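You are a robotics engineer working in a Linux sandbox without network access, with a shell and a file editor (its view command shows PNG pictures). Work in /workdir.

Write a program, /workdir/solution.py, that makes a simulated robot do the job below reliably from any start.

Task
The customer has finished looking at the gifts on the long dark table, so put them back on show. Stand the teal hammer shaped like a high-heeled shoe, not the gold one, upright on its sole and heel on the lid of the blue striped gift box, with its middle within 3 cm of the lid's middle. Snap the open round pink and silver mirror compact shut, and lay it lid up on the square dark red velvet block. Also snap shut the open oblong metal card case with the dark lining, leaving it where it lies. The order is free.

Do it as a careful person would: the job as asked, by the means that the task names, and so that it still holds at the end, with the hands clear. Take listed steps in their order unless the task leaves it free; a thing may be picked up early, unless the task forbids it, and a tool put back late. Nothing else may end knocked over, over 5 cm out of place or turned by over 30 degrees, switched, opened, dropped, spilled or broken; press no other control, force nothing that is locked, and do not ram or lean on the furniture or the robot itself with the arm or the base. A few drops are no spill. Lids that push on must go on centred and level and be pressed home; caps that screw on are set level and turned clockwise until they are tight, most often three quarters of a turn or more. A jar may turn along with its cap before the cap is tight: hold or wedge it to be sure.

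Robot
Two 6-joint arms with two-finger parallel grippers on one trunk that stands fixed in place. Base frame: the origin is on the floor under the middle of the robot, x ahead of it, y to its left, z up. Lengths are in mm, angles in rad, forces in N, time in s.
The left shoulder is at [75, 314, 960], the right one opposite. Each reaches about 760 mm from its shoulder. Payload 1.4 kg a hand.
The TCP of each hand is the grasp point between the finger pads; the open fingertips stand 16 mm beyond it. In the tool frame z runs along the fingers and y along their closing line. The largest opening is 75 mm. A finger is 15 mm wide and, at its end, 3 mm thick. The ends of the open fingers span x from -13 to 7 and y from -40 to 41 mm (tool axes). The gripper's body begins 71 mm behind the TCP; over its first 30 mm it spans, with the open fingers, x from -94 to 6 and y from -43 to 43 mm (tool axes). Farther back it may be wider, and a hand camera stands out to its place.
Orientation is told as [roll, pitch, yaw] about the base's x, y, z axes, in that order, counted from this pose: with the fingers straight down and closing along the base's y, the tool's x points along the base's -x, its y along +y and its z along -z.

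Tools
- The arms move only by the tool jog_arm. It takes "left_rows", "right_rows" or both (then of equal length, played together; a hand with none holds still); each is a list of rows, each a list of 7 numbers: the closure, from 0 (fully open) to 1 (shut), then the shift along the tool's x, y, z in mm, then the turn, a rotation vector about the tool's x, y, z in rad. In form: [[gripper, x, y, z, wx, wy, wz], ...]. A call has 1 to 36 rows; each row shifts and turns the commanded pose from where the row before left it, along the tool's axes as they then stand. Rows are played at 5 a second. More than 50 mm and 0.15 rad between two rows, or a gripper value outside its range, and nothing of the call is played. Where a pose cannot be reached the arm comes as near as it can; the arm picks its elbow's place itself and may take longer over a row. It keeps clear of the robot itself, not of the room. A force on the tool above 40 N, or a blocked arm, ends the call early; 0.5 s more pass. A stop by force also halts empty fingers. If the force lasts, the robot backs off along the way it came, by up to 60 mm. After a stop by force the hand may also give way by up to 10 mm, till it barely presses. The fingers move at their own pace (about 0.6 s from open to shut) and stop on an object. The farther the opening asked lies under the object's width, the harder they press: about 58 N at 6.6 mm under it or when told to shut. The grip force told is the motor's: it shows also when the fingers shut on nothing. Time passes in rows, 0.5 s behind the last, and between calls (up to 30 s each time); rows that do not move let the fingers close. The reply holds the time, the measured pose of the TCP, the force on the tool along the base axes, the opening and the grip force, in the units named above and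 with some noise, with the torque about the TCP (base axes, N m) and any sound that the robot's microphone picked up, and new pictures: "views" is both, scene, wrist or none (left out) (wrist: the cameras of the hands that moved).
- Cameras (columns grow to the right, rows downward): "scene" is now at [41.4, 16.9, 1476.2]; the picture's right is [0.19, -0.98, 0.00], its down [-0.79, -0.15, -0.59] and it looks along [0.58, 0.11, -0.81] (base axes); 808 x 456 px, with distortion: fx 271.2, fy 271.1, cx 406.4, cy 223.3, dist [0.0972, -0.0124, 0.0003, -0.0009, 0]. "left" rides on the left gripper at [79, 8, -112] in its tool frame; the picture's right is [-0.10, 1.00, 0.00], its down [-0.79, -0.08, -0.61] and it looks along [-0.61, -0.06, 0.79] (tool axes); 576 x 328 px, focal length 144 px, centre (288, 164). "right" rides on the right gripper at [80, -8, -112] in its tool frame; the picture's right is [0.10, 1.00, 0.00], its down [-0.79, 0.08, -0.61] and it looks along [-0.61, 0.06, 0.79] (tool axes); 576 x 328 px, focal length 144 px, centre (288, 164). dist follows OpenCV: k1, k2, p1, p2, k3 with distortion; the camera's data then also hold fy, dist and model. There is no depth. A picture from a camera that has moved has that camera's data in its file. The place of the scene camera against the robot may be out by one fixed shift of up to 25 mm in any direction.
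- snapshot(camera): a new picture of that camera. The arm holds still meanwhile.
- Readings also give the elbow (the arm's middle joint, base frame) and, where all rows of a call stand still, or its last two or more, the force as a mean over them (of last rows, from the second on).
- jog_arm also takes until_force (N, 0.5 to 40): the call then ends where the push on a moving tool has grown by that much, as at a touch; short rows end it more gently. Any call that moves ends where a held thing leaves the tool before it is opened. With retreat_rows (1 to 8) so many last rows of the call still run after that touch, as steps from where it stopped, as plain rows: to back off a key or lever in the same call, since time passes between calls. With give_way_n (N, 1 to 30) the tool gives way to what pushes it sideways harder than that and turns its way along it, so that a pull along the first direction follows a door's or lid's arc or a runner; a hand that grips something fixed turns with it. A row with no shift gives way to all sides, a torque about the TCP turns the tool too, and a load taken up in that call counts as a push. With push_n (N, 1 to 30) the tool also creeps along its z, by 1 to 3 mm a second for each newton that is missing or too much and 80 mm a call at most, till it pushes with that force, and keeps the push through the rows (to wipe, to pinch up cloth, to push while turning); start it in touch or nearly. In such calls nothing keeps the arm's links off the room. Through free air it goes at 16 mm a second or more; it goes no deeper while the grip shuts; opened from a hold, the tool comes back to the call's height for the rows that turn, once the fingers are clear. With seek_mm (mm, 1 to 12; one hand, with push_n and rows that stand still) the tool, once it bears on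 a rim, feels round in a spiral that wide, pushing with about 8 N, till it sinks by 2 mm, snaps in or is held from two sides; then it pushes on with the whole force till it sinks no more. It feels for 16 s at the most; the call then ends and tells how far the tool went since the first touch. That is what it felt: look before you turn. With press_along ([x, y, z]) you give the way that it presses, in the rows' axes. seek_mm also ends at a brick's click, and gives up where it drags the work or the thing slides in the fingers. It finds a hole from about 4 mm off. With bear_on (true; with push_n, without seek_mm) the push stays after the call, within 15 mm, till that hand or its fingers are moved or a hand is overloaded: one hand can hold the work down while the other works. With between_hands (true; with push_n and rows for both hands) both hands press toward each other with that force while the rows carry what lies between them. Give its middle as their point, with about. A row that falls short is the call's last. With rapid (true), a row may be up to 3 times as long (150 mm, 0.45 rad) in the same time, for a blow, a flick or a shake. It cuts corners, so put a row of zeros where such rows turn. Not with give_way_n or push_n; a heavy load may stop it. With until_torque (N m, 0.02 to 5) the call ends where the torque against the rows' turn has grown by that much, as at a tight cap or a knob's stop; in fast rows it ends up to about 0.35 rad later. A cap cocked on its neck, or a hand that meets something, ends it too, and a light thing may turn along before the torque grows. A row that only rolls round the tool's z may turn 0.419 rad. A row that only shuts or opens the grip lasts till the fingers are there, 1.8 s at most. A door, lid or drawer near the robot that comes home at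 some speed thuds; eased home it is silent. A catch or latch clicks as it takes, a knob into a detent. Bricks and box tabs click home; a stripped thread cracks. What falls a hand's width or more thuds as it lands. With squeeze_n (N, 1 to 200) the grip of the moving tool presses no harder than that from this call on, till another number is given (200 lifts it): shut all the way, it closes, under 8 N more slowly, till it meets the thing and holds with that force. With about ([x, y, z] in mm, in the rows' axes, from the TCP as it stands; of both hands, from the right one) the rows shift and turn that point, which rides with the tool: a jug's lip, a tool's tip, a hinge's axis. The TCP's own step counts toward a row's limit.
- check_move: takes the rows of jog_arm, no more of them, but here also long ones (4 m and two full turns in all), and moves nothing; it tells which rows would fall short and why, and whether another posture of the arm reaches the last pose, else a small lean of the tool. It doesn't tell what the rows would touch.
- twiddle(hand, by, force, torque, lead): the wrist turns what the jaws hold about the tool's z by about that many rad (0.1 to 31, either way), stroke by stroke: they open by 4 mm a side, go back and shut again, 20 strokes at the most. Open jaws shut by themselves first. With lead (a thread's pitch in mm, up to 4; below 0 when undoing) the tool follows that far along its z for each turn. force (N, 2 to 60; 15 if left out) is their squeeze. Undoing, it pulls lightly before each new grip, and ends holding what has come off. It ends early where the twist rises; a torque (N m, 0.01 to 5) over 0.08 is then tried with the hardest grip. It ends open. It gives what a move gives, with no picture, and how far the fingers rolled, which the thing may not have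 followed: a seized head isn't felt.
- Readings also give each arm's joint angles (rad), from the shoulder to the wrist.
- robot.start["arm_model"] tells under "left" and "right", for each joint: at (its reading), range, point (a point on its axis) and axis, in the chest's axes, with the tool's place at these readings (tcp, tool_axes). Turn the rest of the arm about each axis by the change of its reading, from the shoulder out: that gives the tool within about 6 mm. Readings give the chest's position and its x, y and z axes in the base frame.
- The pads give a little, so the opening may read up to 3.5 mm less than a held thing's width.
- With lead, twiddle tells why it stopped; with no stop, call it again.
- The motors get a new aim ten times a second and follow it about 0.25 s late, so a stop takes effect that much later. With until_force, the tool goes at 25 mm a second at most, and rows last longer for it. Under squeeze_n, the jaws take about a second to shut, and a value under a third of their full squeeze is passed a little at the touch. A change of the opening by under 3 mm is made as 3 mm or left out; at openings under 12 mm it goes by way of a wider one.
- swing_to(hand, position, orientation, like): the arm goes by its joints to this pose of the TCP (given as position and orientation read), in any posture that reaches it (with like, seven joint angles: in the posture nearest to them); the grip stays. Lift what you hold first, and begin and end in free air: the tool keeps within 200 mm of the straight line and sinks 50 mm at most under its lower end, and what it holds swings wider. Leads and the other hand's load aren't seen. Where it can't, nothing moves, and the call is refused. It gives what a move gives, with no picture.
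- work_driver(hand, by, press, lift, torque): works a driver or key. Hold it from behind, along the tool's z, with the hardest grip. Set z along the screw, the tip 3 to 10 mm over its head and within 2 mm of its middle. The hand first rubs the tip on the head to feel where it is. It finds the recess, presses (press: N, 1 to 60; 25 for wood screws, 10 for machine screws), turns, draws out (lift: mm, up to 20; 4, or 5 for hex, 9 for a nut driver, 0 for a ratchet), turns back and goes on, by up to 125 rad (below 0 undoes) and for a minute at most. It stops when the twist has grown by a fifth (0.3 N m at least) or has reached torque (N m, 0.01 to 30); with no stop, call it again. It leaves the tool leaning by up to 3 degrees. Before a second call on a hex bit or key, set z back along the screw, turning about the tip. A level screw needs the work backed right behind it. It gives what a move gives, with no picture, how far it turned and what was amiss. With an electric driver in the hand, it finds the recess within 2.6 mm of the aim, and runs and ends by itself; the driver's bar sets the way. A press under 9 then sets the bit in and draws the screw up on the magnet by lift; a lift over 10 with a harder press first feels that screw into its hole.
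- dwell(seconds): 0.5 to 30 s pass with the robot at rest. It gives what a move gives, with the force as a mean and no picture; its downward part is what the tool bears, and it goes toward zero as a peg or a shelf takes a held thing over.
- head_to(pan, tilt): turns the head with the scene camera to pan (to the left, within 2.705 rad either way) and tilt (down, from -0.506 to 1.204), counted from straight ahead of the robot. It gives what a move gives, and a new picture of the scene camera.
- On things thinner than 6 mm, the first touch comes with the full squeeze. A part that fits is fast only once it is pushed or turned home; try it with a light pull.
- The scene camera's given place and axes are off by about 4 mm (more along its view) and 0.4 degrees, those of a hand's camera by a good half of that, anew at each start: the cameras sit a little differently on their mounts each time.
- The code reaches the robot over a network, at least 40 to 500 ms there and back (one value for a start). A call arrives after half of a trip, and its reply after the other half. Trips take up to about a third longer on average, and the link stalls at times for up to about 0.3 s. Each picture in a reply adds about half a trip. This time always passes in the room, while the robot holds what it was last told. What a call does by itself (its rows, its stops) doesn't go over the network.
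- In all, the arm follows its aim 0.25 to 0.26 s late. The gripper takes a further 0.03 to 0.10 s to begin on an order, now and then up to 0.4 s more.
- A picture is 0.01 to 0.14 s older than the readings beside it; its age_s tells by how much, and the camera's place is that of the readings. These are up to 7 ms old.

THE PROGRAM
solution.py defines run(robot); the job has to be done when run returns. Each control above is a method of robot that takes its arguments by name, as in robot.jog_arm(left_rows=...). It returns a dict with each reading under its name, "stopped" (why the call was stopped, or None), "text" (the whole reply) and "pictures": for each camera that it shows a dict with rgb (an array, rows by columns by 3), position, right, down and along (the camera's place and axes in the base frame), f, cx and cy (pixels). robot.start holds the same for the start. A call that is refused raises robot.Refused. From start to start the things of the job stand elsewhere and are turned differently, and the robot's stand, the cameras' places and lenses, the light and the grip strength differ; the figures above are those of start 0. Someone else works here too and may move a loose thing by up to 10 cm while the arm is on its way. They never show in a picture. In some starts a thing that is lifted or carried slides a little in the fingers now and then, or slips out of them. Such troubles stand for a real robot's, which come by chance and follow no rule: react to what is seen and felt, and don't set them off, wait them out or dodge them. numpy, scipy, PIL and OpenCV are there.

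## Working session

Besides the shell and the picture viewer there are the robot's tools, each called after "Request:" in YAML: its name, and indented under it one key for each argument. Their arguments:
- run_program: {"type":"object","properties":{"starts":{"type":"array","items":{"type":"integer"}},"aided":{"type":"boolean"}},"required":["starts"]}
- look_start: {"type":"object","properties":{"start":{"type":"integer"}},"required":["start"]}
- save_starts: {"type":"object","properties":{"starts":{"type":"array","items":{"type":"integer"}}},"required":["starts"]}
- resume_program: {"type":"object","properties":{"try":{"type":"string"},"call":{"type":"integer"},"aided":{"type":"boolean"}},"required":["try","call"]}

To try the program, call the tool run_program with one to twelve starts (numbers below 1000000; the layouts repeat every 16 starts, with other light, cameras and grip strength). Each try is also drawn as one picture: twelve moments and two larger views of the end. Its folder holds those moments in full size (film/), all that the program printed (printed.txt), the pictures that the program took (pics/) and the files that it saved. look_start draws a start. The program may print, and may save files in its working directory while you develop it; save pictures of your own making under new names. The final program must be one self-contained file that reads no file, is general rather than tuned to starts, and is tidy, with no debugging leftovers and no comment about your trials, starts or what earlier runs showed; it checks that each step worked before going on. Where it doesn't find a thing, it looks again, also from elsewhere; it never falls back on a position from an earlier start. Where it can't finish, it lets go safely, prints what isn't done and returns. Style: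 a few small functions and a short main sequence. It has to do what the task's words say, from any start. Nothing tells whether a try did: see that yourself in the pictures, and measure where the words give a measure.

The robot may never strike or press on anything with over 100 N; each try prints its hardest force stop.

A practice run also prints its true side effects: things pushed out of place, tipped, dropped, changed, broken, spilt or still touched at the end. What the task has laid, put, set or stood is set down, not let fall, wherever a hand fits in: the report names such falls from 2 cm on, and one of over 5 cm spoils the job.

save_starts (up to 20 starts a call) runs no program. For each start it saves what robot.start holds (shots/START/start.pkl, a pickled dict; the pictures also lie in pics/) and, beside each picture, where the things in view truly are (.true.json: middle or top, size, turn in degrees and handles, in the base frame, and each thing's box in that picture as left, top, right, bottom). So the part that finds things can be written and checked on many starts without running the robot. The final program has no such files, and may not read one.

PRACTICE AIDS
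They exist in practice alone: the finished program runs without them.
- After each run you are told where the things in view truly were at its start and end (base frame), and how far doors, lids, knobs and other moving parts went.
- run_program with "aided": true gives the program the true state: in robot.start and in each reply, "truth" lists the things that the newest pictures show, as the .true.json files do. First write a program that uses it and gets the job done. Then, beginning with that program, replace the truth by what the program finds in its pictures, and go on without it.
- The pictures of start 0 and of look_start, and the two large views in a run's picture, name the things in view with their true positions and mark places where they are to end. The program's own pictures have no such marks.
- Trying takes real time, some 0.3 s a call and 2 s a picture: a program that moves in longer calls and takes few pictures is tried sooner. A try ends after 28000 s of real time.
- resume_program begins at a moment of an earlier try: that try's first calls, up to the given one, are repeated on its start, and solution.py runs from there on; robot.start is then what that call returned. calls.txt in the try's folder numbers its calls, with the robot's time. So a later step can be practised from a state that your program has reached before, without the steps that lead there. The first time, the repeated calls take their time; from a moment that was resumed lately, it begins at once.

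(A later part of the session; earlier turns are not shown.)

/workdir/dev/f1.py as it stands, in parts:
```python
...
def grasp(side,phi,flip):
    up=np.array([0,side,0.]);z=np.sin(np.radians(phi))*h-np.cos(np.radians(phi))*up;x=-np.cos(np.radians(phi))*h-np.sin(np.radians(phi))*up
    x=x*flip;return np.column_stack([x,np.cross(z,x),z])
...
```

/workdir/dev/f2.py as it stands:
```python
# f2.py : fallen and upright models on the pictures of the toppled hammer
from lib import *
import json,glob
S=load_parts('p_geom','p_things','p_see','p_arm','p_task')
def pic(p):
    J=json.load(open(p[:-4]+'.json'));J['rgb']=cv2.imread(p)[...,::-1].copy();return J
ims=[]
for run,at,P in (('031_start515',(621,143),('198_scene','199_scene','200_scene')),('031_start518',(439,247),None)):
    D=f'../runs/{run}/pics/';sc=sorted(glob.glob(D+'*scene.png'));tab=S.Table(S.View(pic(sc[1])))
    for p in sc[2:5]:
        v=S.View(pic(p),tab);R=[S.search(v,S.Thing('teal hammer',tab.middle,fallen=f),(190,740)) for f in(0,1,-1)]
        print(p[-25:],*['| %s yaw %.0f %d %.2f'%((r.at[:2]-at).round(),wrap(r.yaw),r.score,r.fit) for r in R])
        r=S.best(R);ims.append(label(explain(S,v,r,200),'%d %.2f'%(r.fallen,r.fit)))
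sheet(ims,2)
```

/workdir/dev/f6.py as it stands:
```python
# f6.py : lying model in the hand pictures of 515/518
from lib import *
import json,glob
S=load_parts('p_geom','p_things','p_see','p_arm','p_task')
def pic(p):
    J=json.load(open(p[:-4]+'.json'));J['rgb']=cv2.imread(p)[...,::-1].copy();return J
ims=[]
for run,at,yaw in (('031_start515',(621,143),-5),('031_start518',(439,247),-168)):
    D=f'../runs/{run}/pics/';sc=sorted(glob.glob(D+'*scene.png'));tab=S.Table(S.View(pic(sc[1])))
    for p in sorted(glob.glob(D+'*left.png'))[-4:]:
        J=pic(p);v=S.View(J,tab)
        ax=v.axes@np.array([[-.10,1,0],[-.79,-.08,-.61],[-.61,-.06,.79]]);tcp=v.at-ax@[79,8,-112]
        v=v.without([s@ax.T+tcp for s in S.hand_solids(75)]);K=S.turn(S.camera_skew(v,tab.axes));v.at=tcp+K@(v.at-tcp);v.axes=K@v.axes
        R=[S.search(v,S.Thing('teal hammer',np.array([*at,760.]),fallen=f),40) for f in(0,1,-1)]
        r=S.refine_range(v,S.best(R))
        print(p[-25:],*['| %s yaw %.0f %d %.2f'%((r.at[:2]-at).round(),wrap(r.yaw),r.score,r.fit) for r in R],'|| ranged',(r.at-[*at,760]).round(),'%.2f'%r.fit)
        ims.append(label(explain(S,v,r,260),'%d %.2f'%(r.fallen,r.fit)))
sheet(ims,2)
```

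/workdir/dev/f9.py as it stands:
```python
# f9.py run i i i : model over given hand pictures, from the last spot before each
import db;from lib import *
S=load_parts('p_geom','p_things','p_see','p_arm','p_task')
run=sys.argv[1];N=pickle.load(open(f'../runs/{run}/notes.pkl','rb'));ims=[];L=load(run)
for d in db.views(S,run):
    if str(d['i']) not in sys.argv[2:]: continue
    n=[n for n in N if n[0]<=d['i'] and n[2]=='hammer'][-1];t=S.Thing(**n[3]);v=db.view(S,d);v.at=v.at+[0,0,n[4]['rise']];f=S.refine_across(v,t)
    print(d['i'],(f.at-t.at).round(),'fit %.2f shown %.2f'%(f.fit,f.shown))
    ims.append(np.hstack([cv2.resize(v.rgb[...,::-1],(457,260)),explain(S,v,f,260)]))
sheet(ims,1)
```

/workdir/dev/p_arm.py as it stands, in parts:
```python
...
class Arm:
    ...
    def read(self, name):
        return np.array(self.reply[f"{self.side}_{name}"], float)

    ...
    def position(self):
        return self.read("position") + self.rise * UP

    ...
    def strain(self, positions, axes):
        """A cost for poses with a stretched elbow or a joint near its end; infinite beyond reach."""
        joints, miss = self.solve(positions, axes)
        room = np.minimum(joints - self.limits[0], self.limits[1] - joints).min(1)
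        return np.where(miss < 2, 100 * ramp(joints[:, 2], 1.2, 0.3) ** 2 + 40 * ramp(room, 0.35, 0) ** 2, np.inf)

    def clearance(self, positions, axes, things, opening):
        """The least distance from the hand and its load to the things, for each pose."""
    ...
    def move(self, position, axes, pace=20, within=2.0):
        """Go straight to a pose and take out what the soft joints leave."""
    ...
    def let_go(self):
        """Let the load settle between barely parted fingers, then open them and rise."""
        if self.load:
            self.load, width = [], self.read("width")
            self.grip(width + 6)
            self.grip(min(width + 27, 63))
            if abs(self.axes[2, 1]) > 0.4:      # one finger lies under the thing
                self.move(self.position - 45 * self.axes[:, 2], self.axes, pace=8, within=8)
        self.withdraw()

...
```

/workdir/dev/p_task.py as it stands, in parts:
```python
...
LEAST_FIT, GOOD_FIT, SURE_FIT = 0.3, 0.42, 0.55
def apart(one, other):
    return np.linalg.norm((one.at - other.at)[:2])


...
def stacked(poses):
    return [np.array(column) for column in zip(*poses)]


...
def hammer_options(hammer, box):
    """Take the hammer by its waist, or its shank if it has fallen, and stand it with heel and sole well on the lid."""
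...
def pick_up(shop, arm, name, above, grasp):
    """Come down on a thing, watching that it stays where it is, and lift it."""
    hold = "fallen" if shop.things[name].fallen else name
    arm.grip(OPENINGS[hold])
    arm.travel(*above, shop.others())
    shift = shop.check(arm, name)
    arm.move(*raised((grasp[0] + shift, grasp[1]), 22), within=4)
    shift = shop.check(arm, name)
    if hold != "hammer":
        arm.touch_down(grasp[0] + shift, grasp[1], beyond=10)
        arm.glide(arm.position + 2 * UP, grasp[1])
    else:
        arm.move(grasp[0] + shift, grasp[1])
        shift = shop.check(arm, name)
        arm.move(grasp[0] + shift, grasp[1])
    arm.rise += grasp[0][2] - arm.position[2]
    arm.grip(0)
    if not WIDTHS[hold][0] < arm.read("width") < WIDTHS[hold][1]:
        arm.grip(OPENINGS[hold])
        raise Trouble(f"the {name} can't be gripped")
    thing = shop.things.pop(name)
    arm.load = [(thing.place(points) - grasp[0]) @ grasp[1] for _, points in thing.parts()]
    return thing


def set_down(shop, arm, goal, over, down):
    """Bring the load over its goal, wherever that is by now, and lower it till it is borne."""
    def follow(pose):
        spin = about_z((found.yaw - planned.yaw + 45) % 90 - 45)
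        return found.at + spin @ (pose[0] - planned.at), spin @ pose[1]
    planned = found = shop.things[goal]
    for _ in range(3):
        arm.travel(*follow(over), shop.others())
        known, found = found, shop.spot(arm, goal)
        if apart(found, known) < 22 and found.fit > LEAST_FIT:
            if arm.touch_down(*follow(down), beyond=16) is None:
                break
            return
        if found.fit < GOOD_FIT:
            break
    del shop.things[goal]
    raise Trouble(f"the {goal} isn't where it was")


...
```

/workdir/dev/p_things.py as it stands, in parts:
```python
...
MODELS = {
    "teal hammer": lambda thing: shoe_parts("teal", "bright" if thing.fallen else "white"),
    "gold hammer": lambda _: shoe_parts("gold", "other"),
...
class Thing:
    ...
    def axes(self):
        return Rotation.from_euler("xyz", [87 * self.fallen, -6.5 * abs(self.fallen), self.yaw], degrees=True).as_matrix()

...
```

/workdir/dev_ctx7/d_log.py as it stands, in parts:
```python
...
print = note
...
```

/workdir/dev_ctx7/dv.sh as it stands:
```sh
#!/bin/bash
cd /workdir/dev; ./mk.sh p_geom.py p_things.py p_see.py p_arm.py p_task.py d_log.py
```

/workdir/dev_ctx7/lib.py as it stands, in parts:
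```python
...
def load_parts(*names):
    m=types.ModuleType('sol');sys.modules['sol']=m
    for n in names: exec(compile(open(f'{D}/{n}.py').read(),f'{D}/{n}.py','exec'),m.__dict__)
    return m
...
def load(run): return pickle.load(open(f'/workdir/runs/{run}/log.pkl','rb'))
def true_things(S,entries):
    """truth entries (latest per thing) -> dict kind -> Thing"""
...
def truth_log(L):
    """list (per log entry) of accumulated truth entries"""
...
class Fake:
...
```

View /workdir/v/a.png

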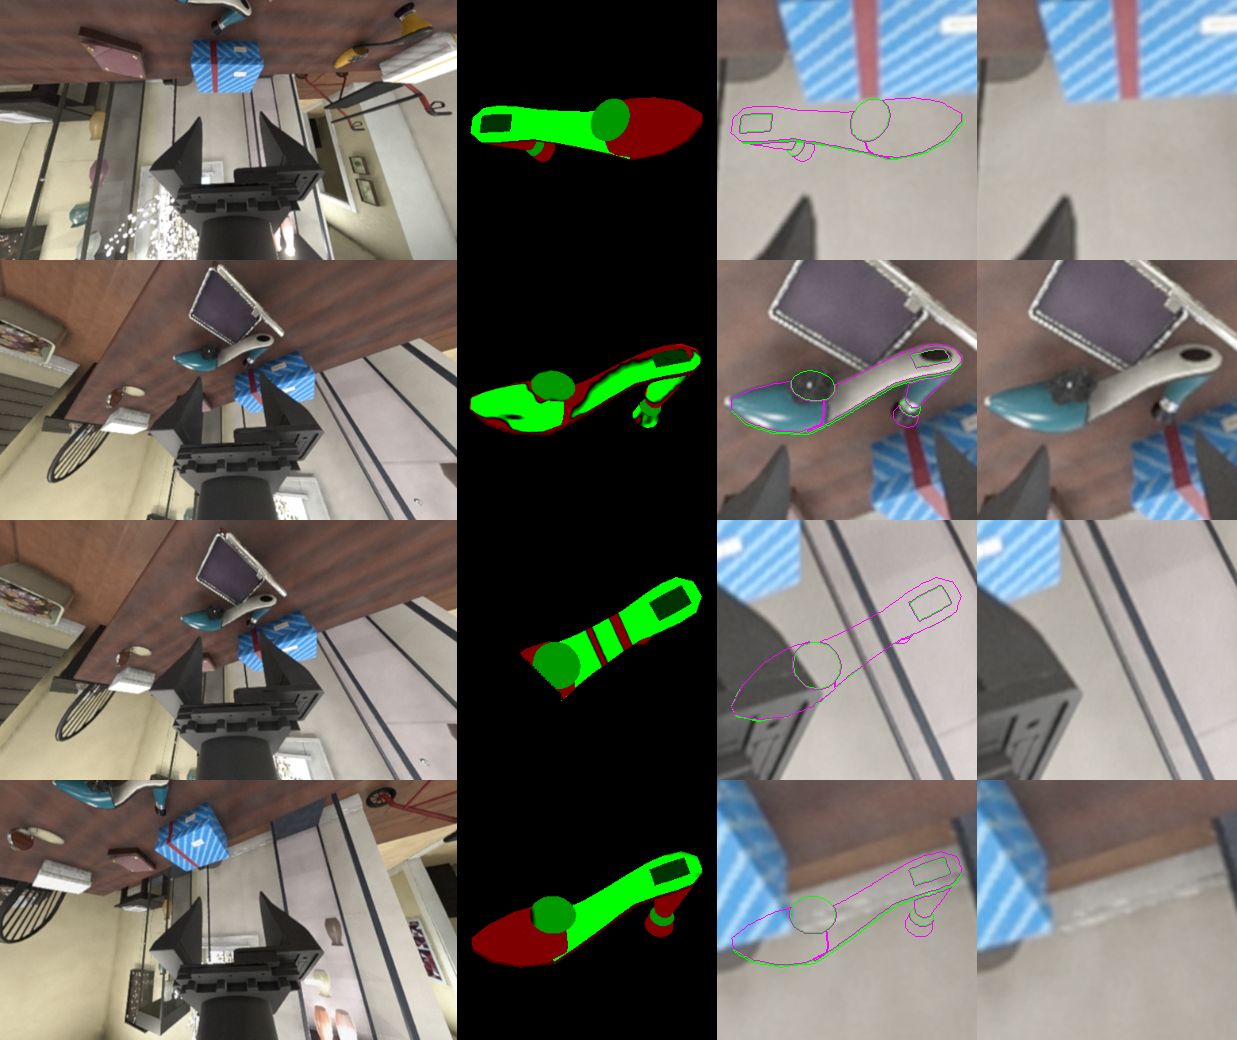

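```bash
cd /workdir/dev && python3 - <<'E'
s=open('p_things.py').read()
s=s.replace('"bright" if thing.fallen else "white"','"other" if thing.fallen else "white"')
open('p_things.py','w').write(s)
s=open('p_arm.py').read()
s=s.replace("self.move(self.position - 45 * self.axes[:, 2], self.axes, pace=8, within=8)","self.move(self.position - 80 * self.axes[:, 2], self.axes, pace=8, within=8)")
open('p_arm.py','w').write(s)
s=open('p_task.py').read()
s=s.replace('''    arm.rise += grasp[0][2] - arm.position[2]
''','''    if hold != "fallen":    # there a finger may have come to rest on the heel
        arm.rise += grasp[0][2] - arm.position[2]
''')
s=s.replace("if apart(found, known) < 22 and found.fit > LEAST_FIT:","if apart(found, known) < 22 and found.fit > np.clip(0.75 * found.shown, 0.15, LEAST_FIT):   # the load hides part")
open('p_task.py','w').write(s)
E
python3 f9.py 034_start400 42 47 57 154 156; python3 f6.py | cut -c1-150 | head -4; python3 f2.py; cat > f5.py <<'E'
from lib import *
S=load_parts('p_geom','p_things','p_see','p_arm','p_task')
for run,i in (('035_start400',98),('035_start400',128),('035_start400',174),('035_start409',145)):
    L=load(run);T=true_things(S,truth_log(L)[12]);n=[n for n in pickle.load(open(f'../runs/{run}/notes.pkl','rb')) if n[0]==i][0]
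    arm=S.Arm(Fake(L[0][2]),n[1]);arm.offsets=n[4]['offsets'];t=S.Thing(**n[3]);others=[v for k,v in T.items() if k!='teal hammer']
    costs,plans=zip(*S.hammer_options(t,T['blue box']));p,R=S.stacked(q for ps in plans for q in ps)
    st=arm.strain(p,R).reshape(-1,4);c=np.array(costs)+st.max(1)
    print(run,i,'n finite',np.isfinite(c).sum(),np.isfinite(st).sum(0))
    for i in c.argsort()[:60:12]:
        print('  ',np.round(costs[i]),st[i].round(),arm.clearance(p[4*i:4*i+4],R[4*i:4*i+4],others,46).round(),'lean %.0f'%np.degrees(np.arccos(-R[4*i+1][2,2])),R[4*i+1][2,0].round(2),R[4*i+3][2].round(2))
E
python3 f5.py
```

```text
42 [0. 0. 0.] fit 0.66 shown 1.00
47 [ 2. -1.  6.] fit 0.54 shown 0.94
57 [ 2. -2.  6.] fit 0.57 shown 0.96
154 [ 0.  0. -0.] fit 0.63 shown 0.81
156 [1. 0. 1.] fit 0.64 shown 0.81
tart515/pics/181_left.png | [74. 35.] yaw 21 913 0.24 | [ 1. -0.] yaw -4 3368 0.65 | [-3. 22.] yaw 27 946 0.17 || ranged [ 1. -0.  0.] 0.65
tart515/pics/184_left.png | [-84.   6.] yaw -38 -12 -0.00 | [-1.  3.] yaw -3 2661 0.56 | [-75.  62.] yaw -65 506 0.12 || ranged [ 2. -1. -5.] 0.62
tart515/pics/188_left.png | [-84.  11.] yaw -51 -156 -0.03 | [-1.  3.] yaw -4 2186 0.46 | [-77.  65.] yaw -63 404 0.10 || ranged [ 2. -1. -5.] 0.52
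tart515/pics/191_left.png | [-81.  14.] yaw -58 -171 -0.04 | [-2.  3.] yaw -4 3383 0.63 | [-78.  63.] yaw -60 424 0.10 || ranged [ 0. -0. -3.] 0.65
art515/pics/198_scene.png | [ -30. -651.] yaw 120 2070 0.26 | [ 5. -2.] yaw -4 3292 0.64 | [ 1. 20.] yaw 27 1438 0.28
art515/pics/199_scene.png | [-163. -220.] yaw -6 868 0.15 | [-3. -5.] yaw -4 3303 0.65 | [-5. 18.] yaw 26 1574 0.31
art515/pics/200_scene.png | [-147. -222.] yaw 2 855 0.15 | [13. -2.] yaw -4 3518 0.69 | [10. 20.] yaw 26 1447 0.29
art518/pics/223_scene.png | [  92. -720.] yaw -180 565 0.06 | [16. 15.] yaw -167 3455 0.73 | [28. -7.] yaw -144 931 0.19
art518/pics/224_scene.png | [  16. -141.] yaw -1 202 0.04 | [14. 17.] yaw -167 3345 0.71 | [24. -3.] yaw -140 891 0.19
art518/pics/225_scene.png | [  94. -722.] yaw -180 664 0.07 | [18. 13.] yaw -167 3562 0.77 | [-30. 349.] yaw 30 768 0.18
035_start400 98 n finite 78 [462 462  81  86]
   4.0 [0. 0. 0. 0.] [28. 10. 22.  0.] lean 23 0.38 [-0.66  0.71 -0.24]
   6.0 [0. 0. 0. 0.] [28. 10. 22.  0.] lean 23 0.38 [-0.66  0.71 -0.24]
   9.0 [0. 0. 0. 0.] [22.  9. 32.  1.] lean 28 0.46 [-0.64  0.71 -0.3 ]
   9.0 [0. 0. 2. 1.] [22.  9. 59. 17.] lean 28 0.46 [-0.64  0.71 -0.3 ]
   18.0 [0. 0. 0. 0.] [17.  7. 36.  1.] lean 33 0.53 [-0.61  0.71 -0.35]
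035_start400 128 n finite 78 [462 462  81  86]
   4.0 [0. 0. 0. 0.] [31.  0. 53. 10.] lean 19 0.3 [-0.68  0.71 -0.18]
   7.0 [0. 0. 0. 0.] [31.  0. 35.  1.] lean 19 0.3 [-0.68  0.71 -0.18]
   5.0 [0. 0. 0. 5.] [31.  0. 13.  0.] lean 19 0.3 [-0.68  0.71 -0.18]
   10.0 [4. 0. 0. 0.] [11.  0. 59. 17.] lean 28 0.46 [-0.64  0.71 -0.3 ]
   18.0 [1. 0. 0. 0.] [21.  0. 49. 16.] lean 23 0.38 [-0.66  0.71 -0.24]
035_start400 174 n finite 79 [462 462  81  86]
   4.0 [0. 0. 0. 0.] [31. 19. 22.  0.] lean 23 0.38 [-0.66  0.71 -0.24]
   6.0 [0. 0. 0. 0.] [31. 19. 22.  0.] lean 23 0.38 [-0.66  0.71 -0.24]
   5.0 [0. 0. 0. 4.] [34. 20. 13.  0.] lean 19 0.3 [-0.68  0.71 -0.18]
   4.0 [0. 0. 0. 6.] [34. 20. 22.  0.] lean 19 0.3 [-0.68  0.71 -0.18]
   18.0 [0. 0. 0. 0.] [23. 20. 35.  0.] lean 33 0.53 [-0.61  0.71 -0.35]
035_start409 145 n finite 58 [462 462  58  58]
   4.0 [33. 37.  0.  0.] [60. 60. 22.  0.] lean 23 0.38 [-0.66  0.71 -0.24]
   7.0 [33. 37.  0.  0.] [60. 60. 47. 11.] lean 23 0.38 [-0.66  0.71 -0.24]
   11.0 [29. 34.  0.  0.] [60. 60. 59. 17.] lean 28 0.46 [-0.64  0.71 -0.3 ]
   15.0 [29. 34.  0.  0.] [60. 60. 47. 14.] lean 28 0.46 [-0.64  0.71 -0.3 ]
   23.0 [26. 32.  0.  0.] [60. 60. 48. 15.] lean 33 0.53 [-0.61  0.71 -0.35]
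```

```bash
cd /workdir/dev; ls; wc -l p_*.py d_*.py; cat mk.sh dv.sh; cat d_topple.py
```

```text
b0.py
b1.py
b2.py
b3.py
b4.py
b5.py
bench.pkl
c1.py
c2.py
c3.py
c4.py
calib.pkl
calib.py
calib2.py
cam.py
cams003.pkl
colstat.py
cs.py
d_log.py
d_stress.py
d_topple.py
data.py
db.py
dv.sh
e1.py
e2.py
e3.py
e4.py
ev.py
exp_base.py
f1.py
f10.py
f2.py
f3.py
f4.py
f5.py
f6.py
f7.py
f8.py
f9.py
hm.py
inh.py
kin.py
lay.py
lay2.py
layouts.pkl
lib.py
mk.sh
mont.py
mv.py
ortho.py
ortho2.py
ov.py
p_arm.py
p_geom.py
p_see.bak
p_see.py
p_see.v1
p_see.v3
p_see_old.py
p_task.py
p_things.py
p_things.v1
p_things_old.py
reach.py
sl.py
sl2.py
t1.py
t10.py
t11.py
t12.py
t13.py
t2.py
t3.py
t4.py
t5.py
t6.py
t7.py
t8.py
t9.py
t_hand.py
t_head.py
t_tab.py
ti.py
tr.py
tune.py
tune2.py
u1.py
u10.py
u11.py
u12.py
u13.py
u14.py
u15.py
u16.py
u17.py
u18.py
u2.py
u3.py
u4.py
u5.py
u6.py
u7.py
u8.py
u9.py
vp.py
w.py
w2.py
x1.py
x2.py
x3.py
x4.py
x5.py
z.py
  244 p_arm.py
   59 p_geom.py
  278 p_see.py
  268 p_see_old.py
  462 p_task.py
  147 p_things.py
  141 p_things_old.py
   49 d_log.py
   19 d_stress.py
   21 d_topple.py
 1688 total
#!/bin/bash
cd /workdir/dev; cat "$@" > ../solution.py; python3 -m py_compile ../solution.py && wc -l ../solution.py
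#!/bin/bash
cd /workdir/dev; ./mk.sh p_geom.py p_things.py p_see.py p_arm.py p_task.py d_log.py


# ---- test only: tip the hammer over somewhere, then do the hammer job alone
import random
def topple(shop, name):
    arm = shop.arm_for(name, "box"); shop.inspect(arm, "box")
    hammer, box = shop.inspect(arm, name), shop.things["box"]
    if hammer.fallen: return True
    above, grasp, _, _ = choose(arm, hammer_options(hammer, box), shop.others(name), OPENINGS[name])
    with holding(shop, arm, name, above, grasp):
        options, side = [], random.choice((1, -1))
        for _ in range(1500):
            s = random.random(); at = hammer.at * s + box.at * (1 - s) + [random.gauss(-20, 60), random.gauss(0, 60), 0]
            laid = replace(hammer, at=at, yaw=random.uniform(-180, 180))
            if shop.table.inside(at) < 125: continue
            p, R = moved(grasp, hammer, laid); K = turn(laid.axes[:, 0] * side * 1.0)
            options.append((random.uniform(0, 30) + max(0, 110 - min(t.distance(at) for t in shop.others())), [(at + K @ (p - at) + 24 * UP, K @ R)]))
        p, R = choose(arm, options, shop.others(), room=50)[0]
        arm.travel(p + 50 * UP, R, shop.others()); arm.move(p, R, within=5); arm.load = []; arm.grip(75); note('tipped', side)
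    return False
JOBS[:3] = [(topple, 'hammer', 'topple')]
```

```bash
cd /workdir/dev; cat p_geom.py p_things.py
```

```text
"""Put the gifts back on show: shut the card case and the compact, stand the teal
shoe hammer on the blue gift box and lay the compact on the velvet block.

Things are found by matching small solid models against colour maps, first in the head
camera and then from close by in a hand camera.  Lengths are in mm, angles in degrees
unless they are called rad.
"""
from contextlib import contextmanager, suppress
from copy import copy
from dataclasses import dataclass, replace
from itertools import product

import cv2
import numpy as np
from scipy.spatial.transform import Rotation

UP = np.array([0.0, 0.0, 1.0])
FINGERS_DOWN = np.diag([-1.0, 1.0, -1.0])
TABLE_TOP = 760.0       # the table's height; each arm refines it by touch
WORK_DISTANCE = 570.0   # this far ahead of the robot there is table
HALO = 7.0              # width of the band round a model that must not look like it
FINGERTIP = 16.0        # how far the fingertips stand beyond the TCP
FULL_OPENING = 75.0


# ---------------------------------------------------------------- geometry

def turn(rotvec):
    return Rotation.from_rotvec(rotvec).as_matrix()


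def rotvec_of(matrix):
    return Rotation.from_matrix(matrix).as_rotvec()


def about_z(angle):
    return turn(np.radians(angle) * UP)


def unit(v):
    return v / np.linalg.norm(v, axis=-1, keepdims=True)


def tool_axes(heading, tilt):
    """Fingers leaning by tilt from straight down toward heading, and closing level."""
    return about_z(heading) @ turn([0, -np.radians(tilt), 0]) @ FINGERS_DOWN


def block(xs, ys, zs):
    return np.array(list(product(xs, ys, zs)), float)


def disc(x, radius, *heights):
    a = np.linspace(0, 2 * np.pi, 24, endpoint=False)
    return np.vstack([np.c_[x + radius * np.cos(a), radius * np.sin(a), np.full(24, z)] for z in heights])


def ramp(value, zero, one):
    return np.clip((value - zero) / (one - zero), 0, 1)


# ---------------------------------------------------------------- the things
# A model is a list of convex parts, (colour, corner points).  Its origin is the middle of
# its footprint; x runs from heel to toe, or from the hinge to the catch.

SOLE = [(-83, 77, 6), (-74, 75, 14), (-62, 71, 15), (-50, 66, 14), (-34, 56, 12), (-20, 42, 13),
        (-5, 27, 15), (10, 15, 18), (25, 8, 23), (50, 6, 21), (70, 7, 14), (82, 10, 4)]      # x, top, half width
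TOE = [(14, 12, 32, 20), (30, 5, 30, 23), (50, 3, 25, 21), (70, 4, 19, 14), (84, 7, 14, 3)]   # x, low, high, half width
HEEL = [(0, 10), (2, 11.5), (15, 9.5), (23, 7), (65, 15)]                                     # z, radius
WAIST = np.array([-46.0, 0, 54])                        # where the hammer is held
HOLDS = [([-17, 0, 35], 45, 24), ([-67, 0, 34], 90, -24), ([60, 0, 11], 0, 0)]   # shank, heel, toe: run, best lean
FEET = np.array([[-67.0, 0, 0], [45, 0, 0]])            # where it stands
HINGES = {"compact": np.array([-27.0, 0, 7]), "case": np.array([-34.0, 0, 10])}
LID_OPEN = 100.0
LID_THICKNESS = 6.0
SHOE_HEIGHT = 76.0
LYING_HEIGHT = 21.0     # of the middle of a shoe that lies on its side, propped on its broad ball
BOX_HEIGHT = 73.0
BLOCK_HEIGHT = 30.0


def strips(sections, low, high, share=1.0):
    """A layer of a bent plate, from low to high over its upper face."""
    xs, zs, widths = np.array(sections, float).T
    normals = unit(np.c_[-np.gradient(zs, xs), 0 * xs, np.ones_like(xs)])
    cuts = [np.vstack([block([x], [-w * share, w * share], [z]) + height * normal for height in (low, high)])
            for x, z, w, normal in zip(xs, zs, widths, normals)]
    return [np.vstack(pair) for pair in zip(cuts, cuts[1:])]


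def shoe_parts(colour, insole):
    toe = [np.vstack([block([x], [-w, w], [low, (low + high) / 2]), block([x], [-w / 2, w / 2], [high])])
           for x, low, high, w in TOE]
    heel = [disc(-67, radius, z) for z, radius in HEEL]
    return ([(insole, strip) for strip in strips(SOLE[:-3], -3, 0)]
            + [("dark", strip) for strip in strips(SOLE, -6.5, -3)]
            + [("other", strip) for strip in strips(SOLE[1:4], 0, 0.5, 0.5)]
            + [(colour, np.vstack(pair)) for pair in zip(toe, toe[1:])] + [("mirror", disc(22, 17, 35))]
            + [("black", np.vstack(heel[:3])), ("mirror", np.vstack(heel[2:4])), (colour, np.vstack(heel[3:]))])


def lid_parts(kind, angle, parts):
    swing = turn([0, -np.radians(angle), 0])
    return [(colour, points @ swing.T + HINGES[kind]) for colour, points in parts]


def compact_parts(angle):
    lid = [("mirror", disc(27, 27, 0, 5)), ("bright" if angle < 60 else "mirror", disc(27, 25.5, 5, 7)),
           ("metal", block([54, 59], [-6, 6], [-1, 3]))] + [("rose", disc(27, 9, 7.5))] * (angle < LID_OPEN)
    base = [("other", disc(0, 27, 0, 5)), ("metal" if angle else "other", disc(0, 27, 6))]
    return base + lid_parts("compact", angle, lid)


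def case_parts(angle):
    lid = [("other", block([0, 65], [-47, 47], [0, 3])), ("bright", block([0, 65], [-47, 47], [3, 6])),
           ("metal", block([65, 68], [-47, 47], [0, 6]))]
    return ([("metal", block([-34, 34], [-47, 47], [0, 10])), ("lining", block([-30, 30], [-43, 43], [9, 10]))]
            + lid_parts("case", angle, lid))


def box_parts(colour, half_length, height):
    return [(colour, block([4 - half_length, half_length - 4], [-55, 55], [0, height - 20])),
            (colour, block([-half_length, half_length], [-59, 59], [height - 20, height]))]


def gift_box_parts():
    return box_parts("blue", 84, BOX_HEIGHT) + [("ribbon", block([26, 39], [-59, 59], [BOX_HEIGHT])),
                                                ("label", block([-46, -17], [-36, -22], [BOX_HEIGHT]))]


def velvet_parts():
    """The velvet has come up at the corner toward +x and +y, and its tack with it."""
    flap = np.array([[0, 46, 31], [46, 0, 31], [46, 46, 39.0]])
    tacks = [disc(0, 4.2, 32) + corner for corner in block([-36.5, 36.5], [-36.5, 36.5], [0])[:3]]
    return ([("dark", block([-50, 50], [-50, 50], [0, 29])), ("velvet", block([-46, 46], [-46, 46], [BLOCK_HEIGHT])),
             ("velvet", flap)] + [("tack", tack) for tack in tacks + [disc(0, 5.7, 38) + [35, 35, 0]]])


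MODELS = {
    "teal hammer": lambda thing: shoe_parts("teal", "other" if thing.fallen else "white"),
    "gold hammer": lambda _: shoe_parts("gold", "other"),
    "blue box": lambda _: gift_box_parts(),
    "white box": lambda _: box_parts("metal", 79, 65) + [("white", block([-79, 79], [-59, 59], [65]))],
    "velvet block": lambda _: velvet_parts(),
    "compact": lambda thing: compact_parts(thing.lid),
    "case": lambda thing: case_parts(thing.lid),
}
KEY_COLOUR = {"teal hammer": "teal", "gold hammer": "gold", "blue box": "blue", "white box": "white",
              "velvet block": "velvet", "compact": "metal", "case": "metal"}
LID_ANGLES = (0.0, 35.0, 55.0, 72.0, 86.0, LID_OPEN)
SYMMETRY = {"white box": 180, "velvet block": 90}
LIKE_TURNS = {"velvet block": 90, "compact": 15}


@dataclass
class Thing:
    kind: str
    at: np.ndarray
    yaw: float = 0.0
    lid: float = 0.0
    score: float = 0.0    # how much of the picture it explained
    fit: float = 0.0      # how well the picture bore the model out, 1 at best
    shown: float = 0.0    # the share of it that was in sight
    close: bool = False   # whether it has been looked at from close by
    fallen: int = 0       # 1 or -1 if it lies on its right or left side

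    @property
    def axes(self):
        return Rotation.from_euler("xyz", [87 * self.fallen, -6.5 * abs(self.fallen), self.yaw], degrees=True).as_matrix()

    @property
    def origin(self):
        return self.at + abs(self.fallen) * (LYING_HEIGHT * UP - SHOE_HEIGHT / 2 * self.axes[:, 2])

    @property
    def middle(self):
        return self.at + UP * self.bounds()[1] / 2

    @property
    def perched(self):
        return self.at[2] > TABLE_TOP + 20

    def states(self):
        """The ways in which the thing may be found at its place."""
        if self.kind == "teal hammer":
            return [replace(self, fallen=side) for side in (0, 1, -1)]
        return [replace(self, lid=lid) for lid in (LID_ANGLES if self.kind in HINGES and not self.perched else [0.0])]

    def place(self, points):
        return points @ self.axes.T + self.origin

    def parts(self):
        return MODELS[self.kind](self)

    def solids(self):
        return [self.place(points) for _, points in self.parts()]

    def bounds(self):
        points = np.vstack([points for _, points in self.parts()])
        return points.min(0), points.max(0)

    def distance(self, points):
        """Distance of the points from the boxes round the parts."""
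        local = (points - self.origin) @ self.axes
        return np.min([np.linalg.norm(local - np.clip(local, p.min(0), p.max(0)), axis=-1)
                       for _, p in self.parts()], 0)
```

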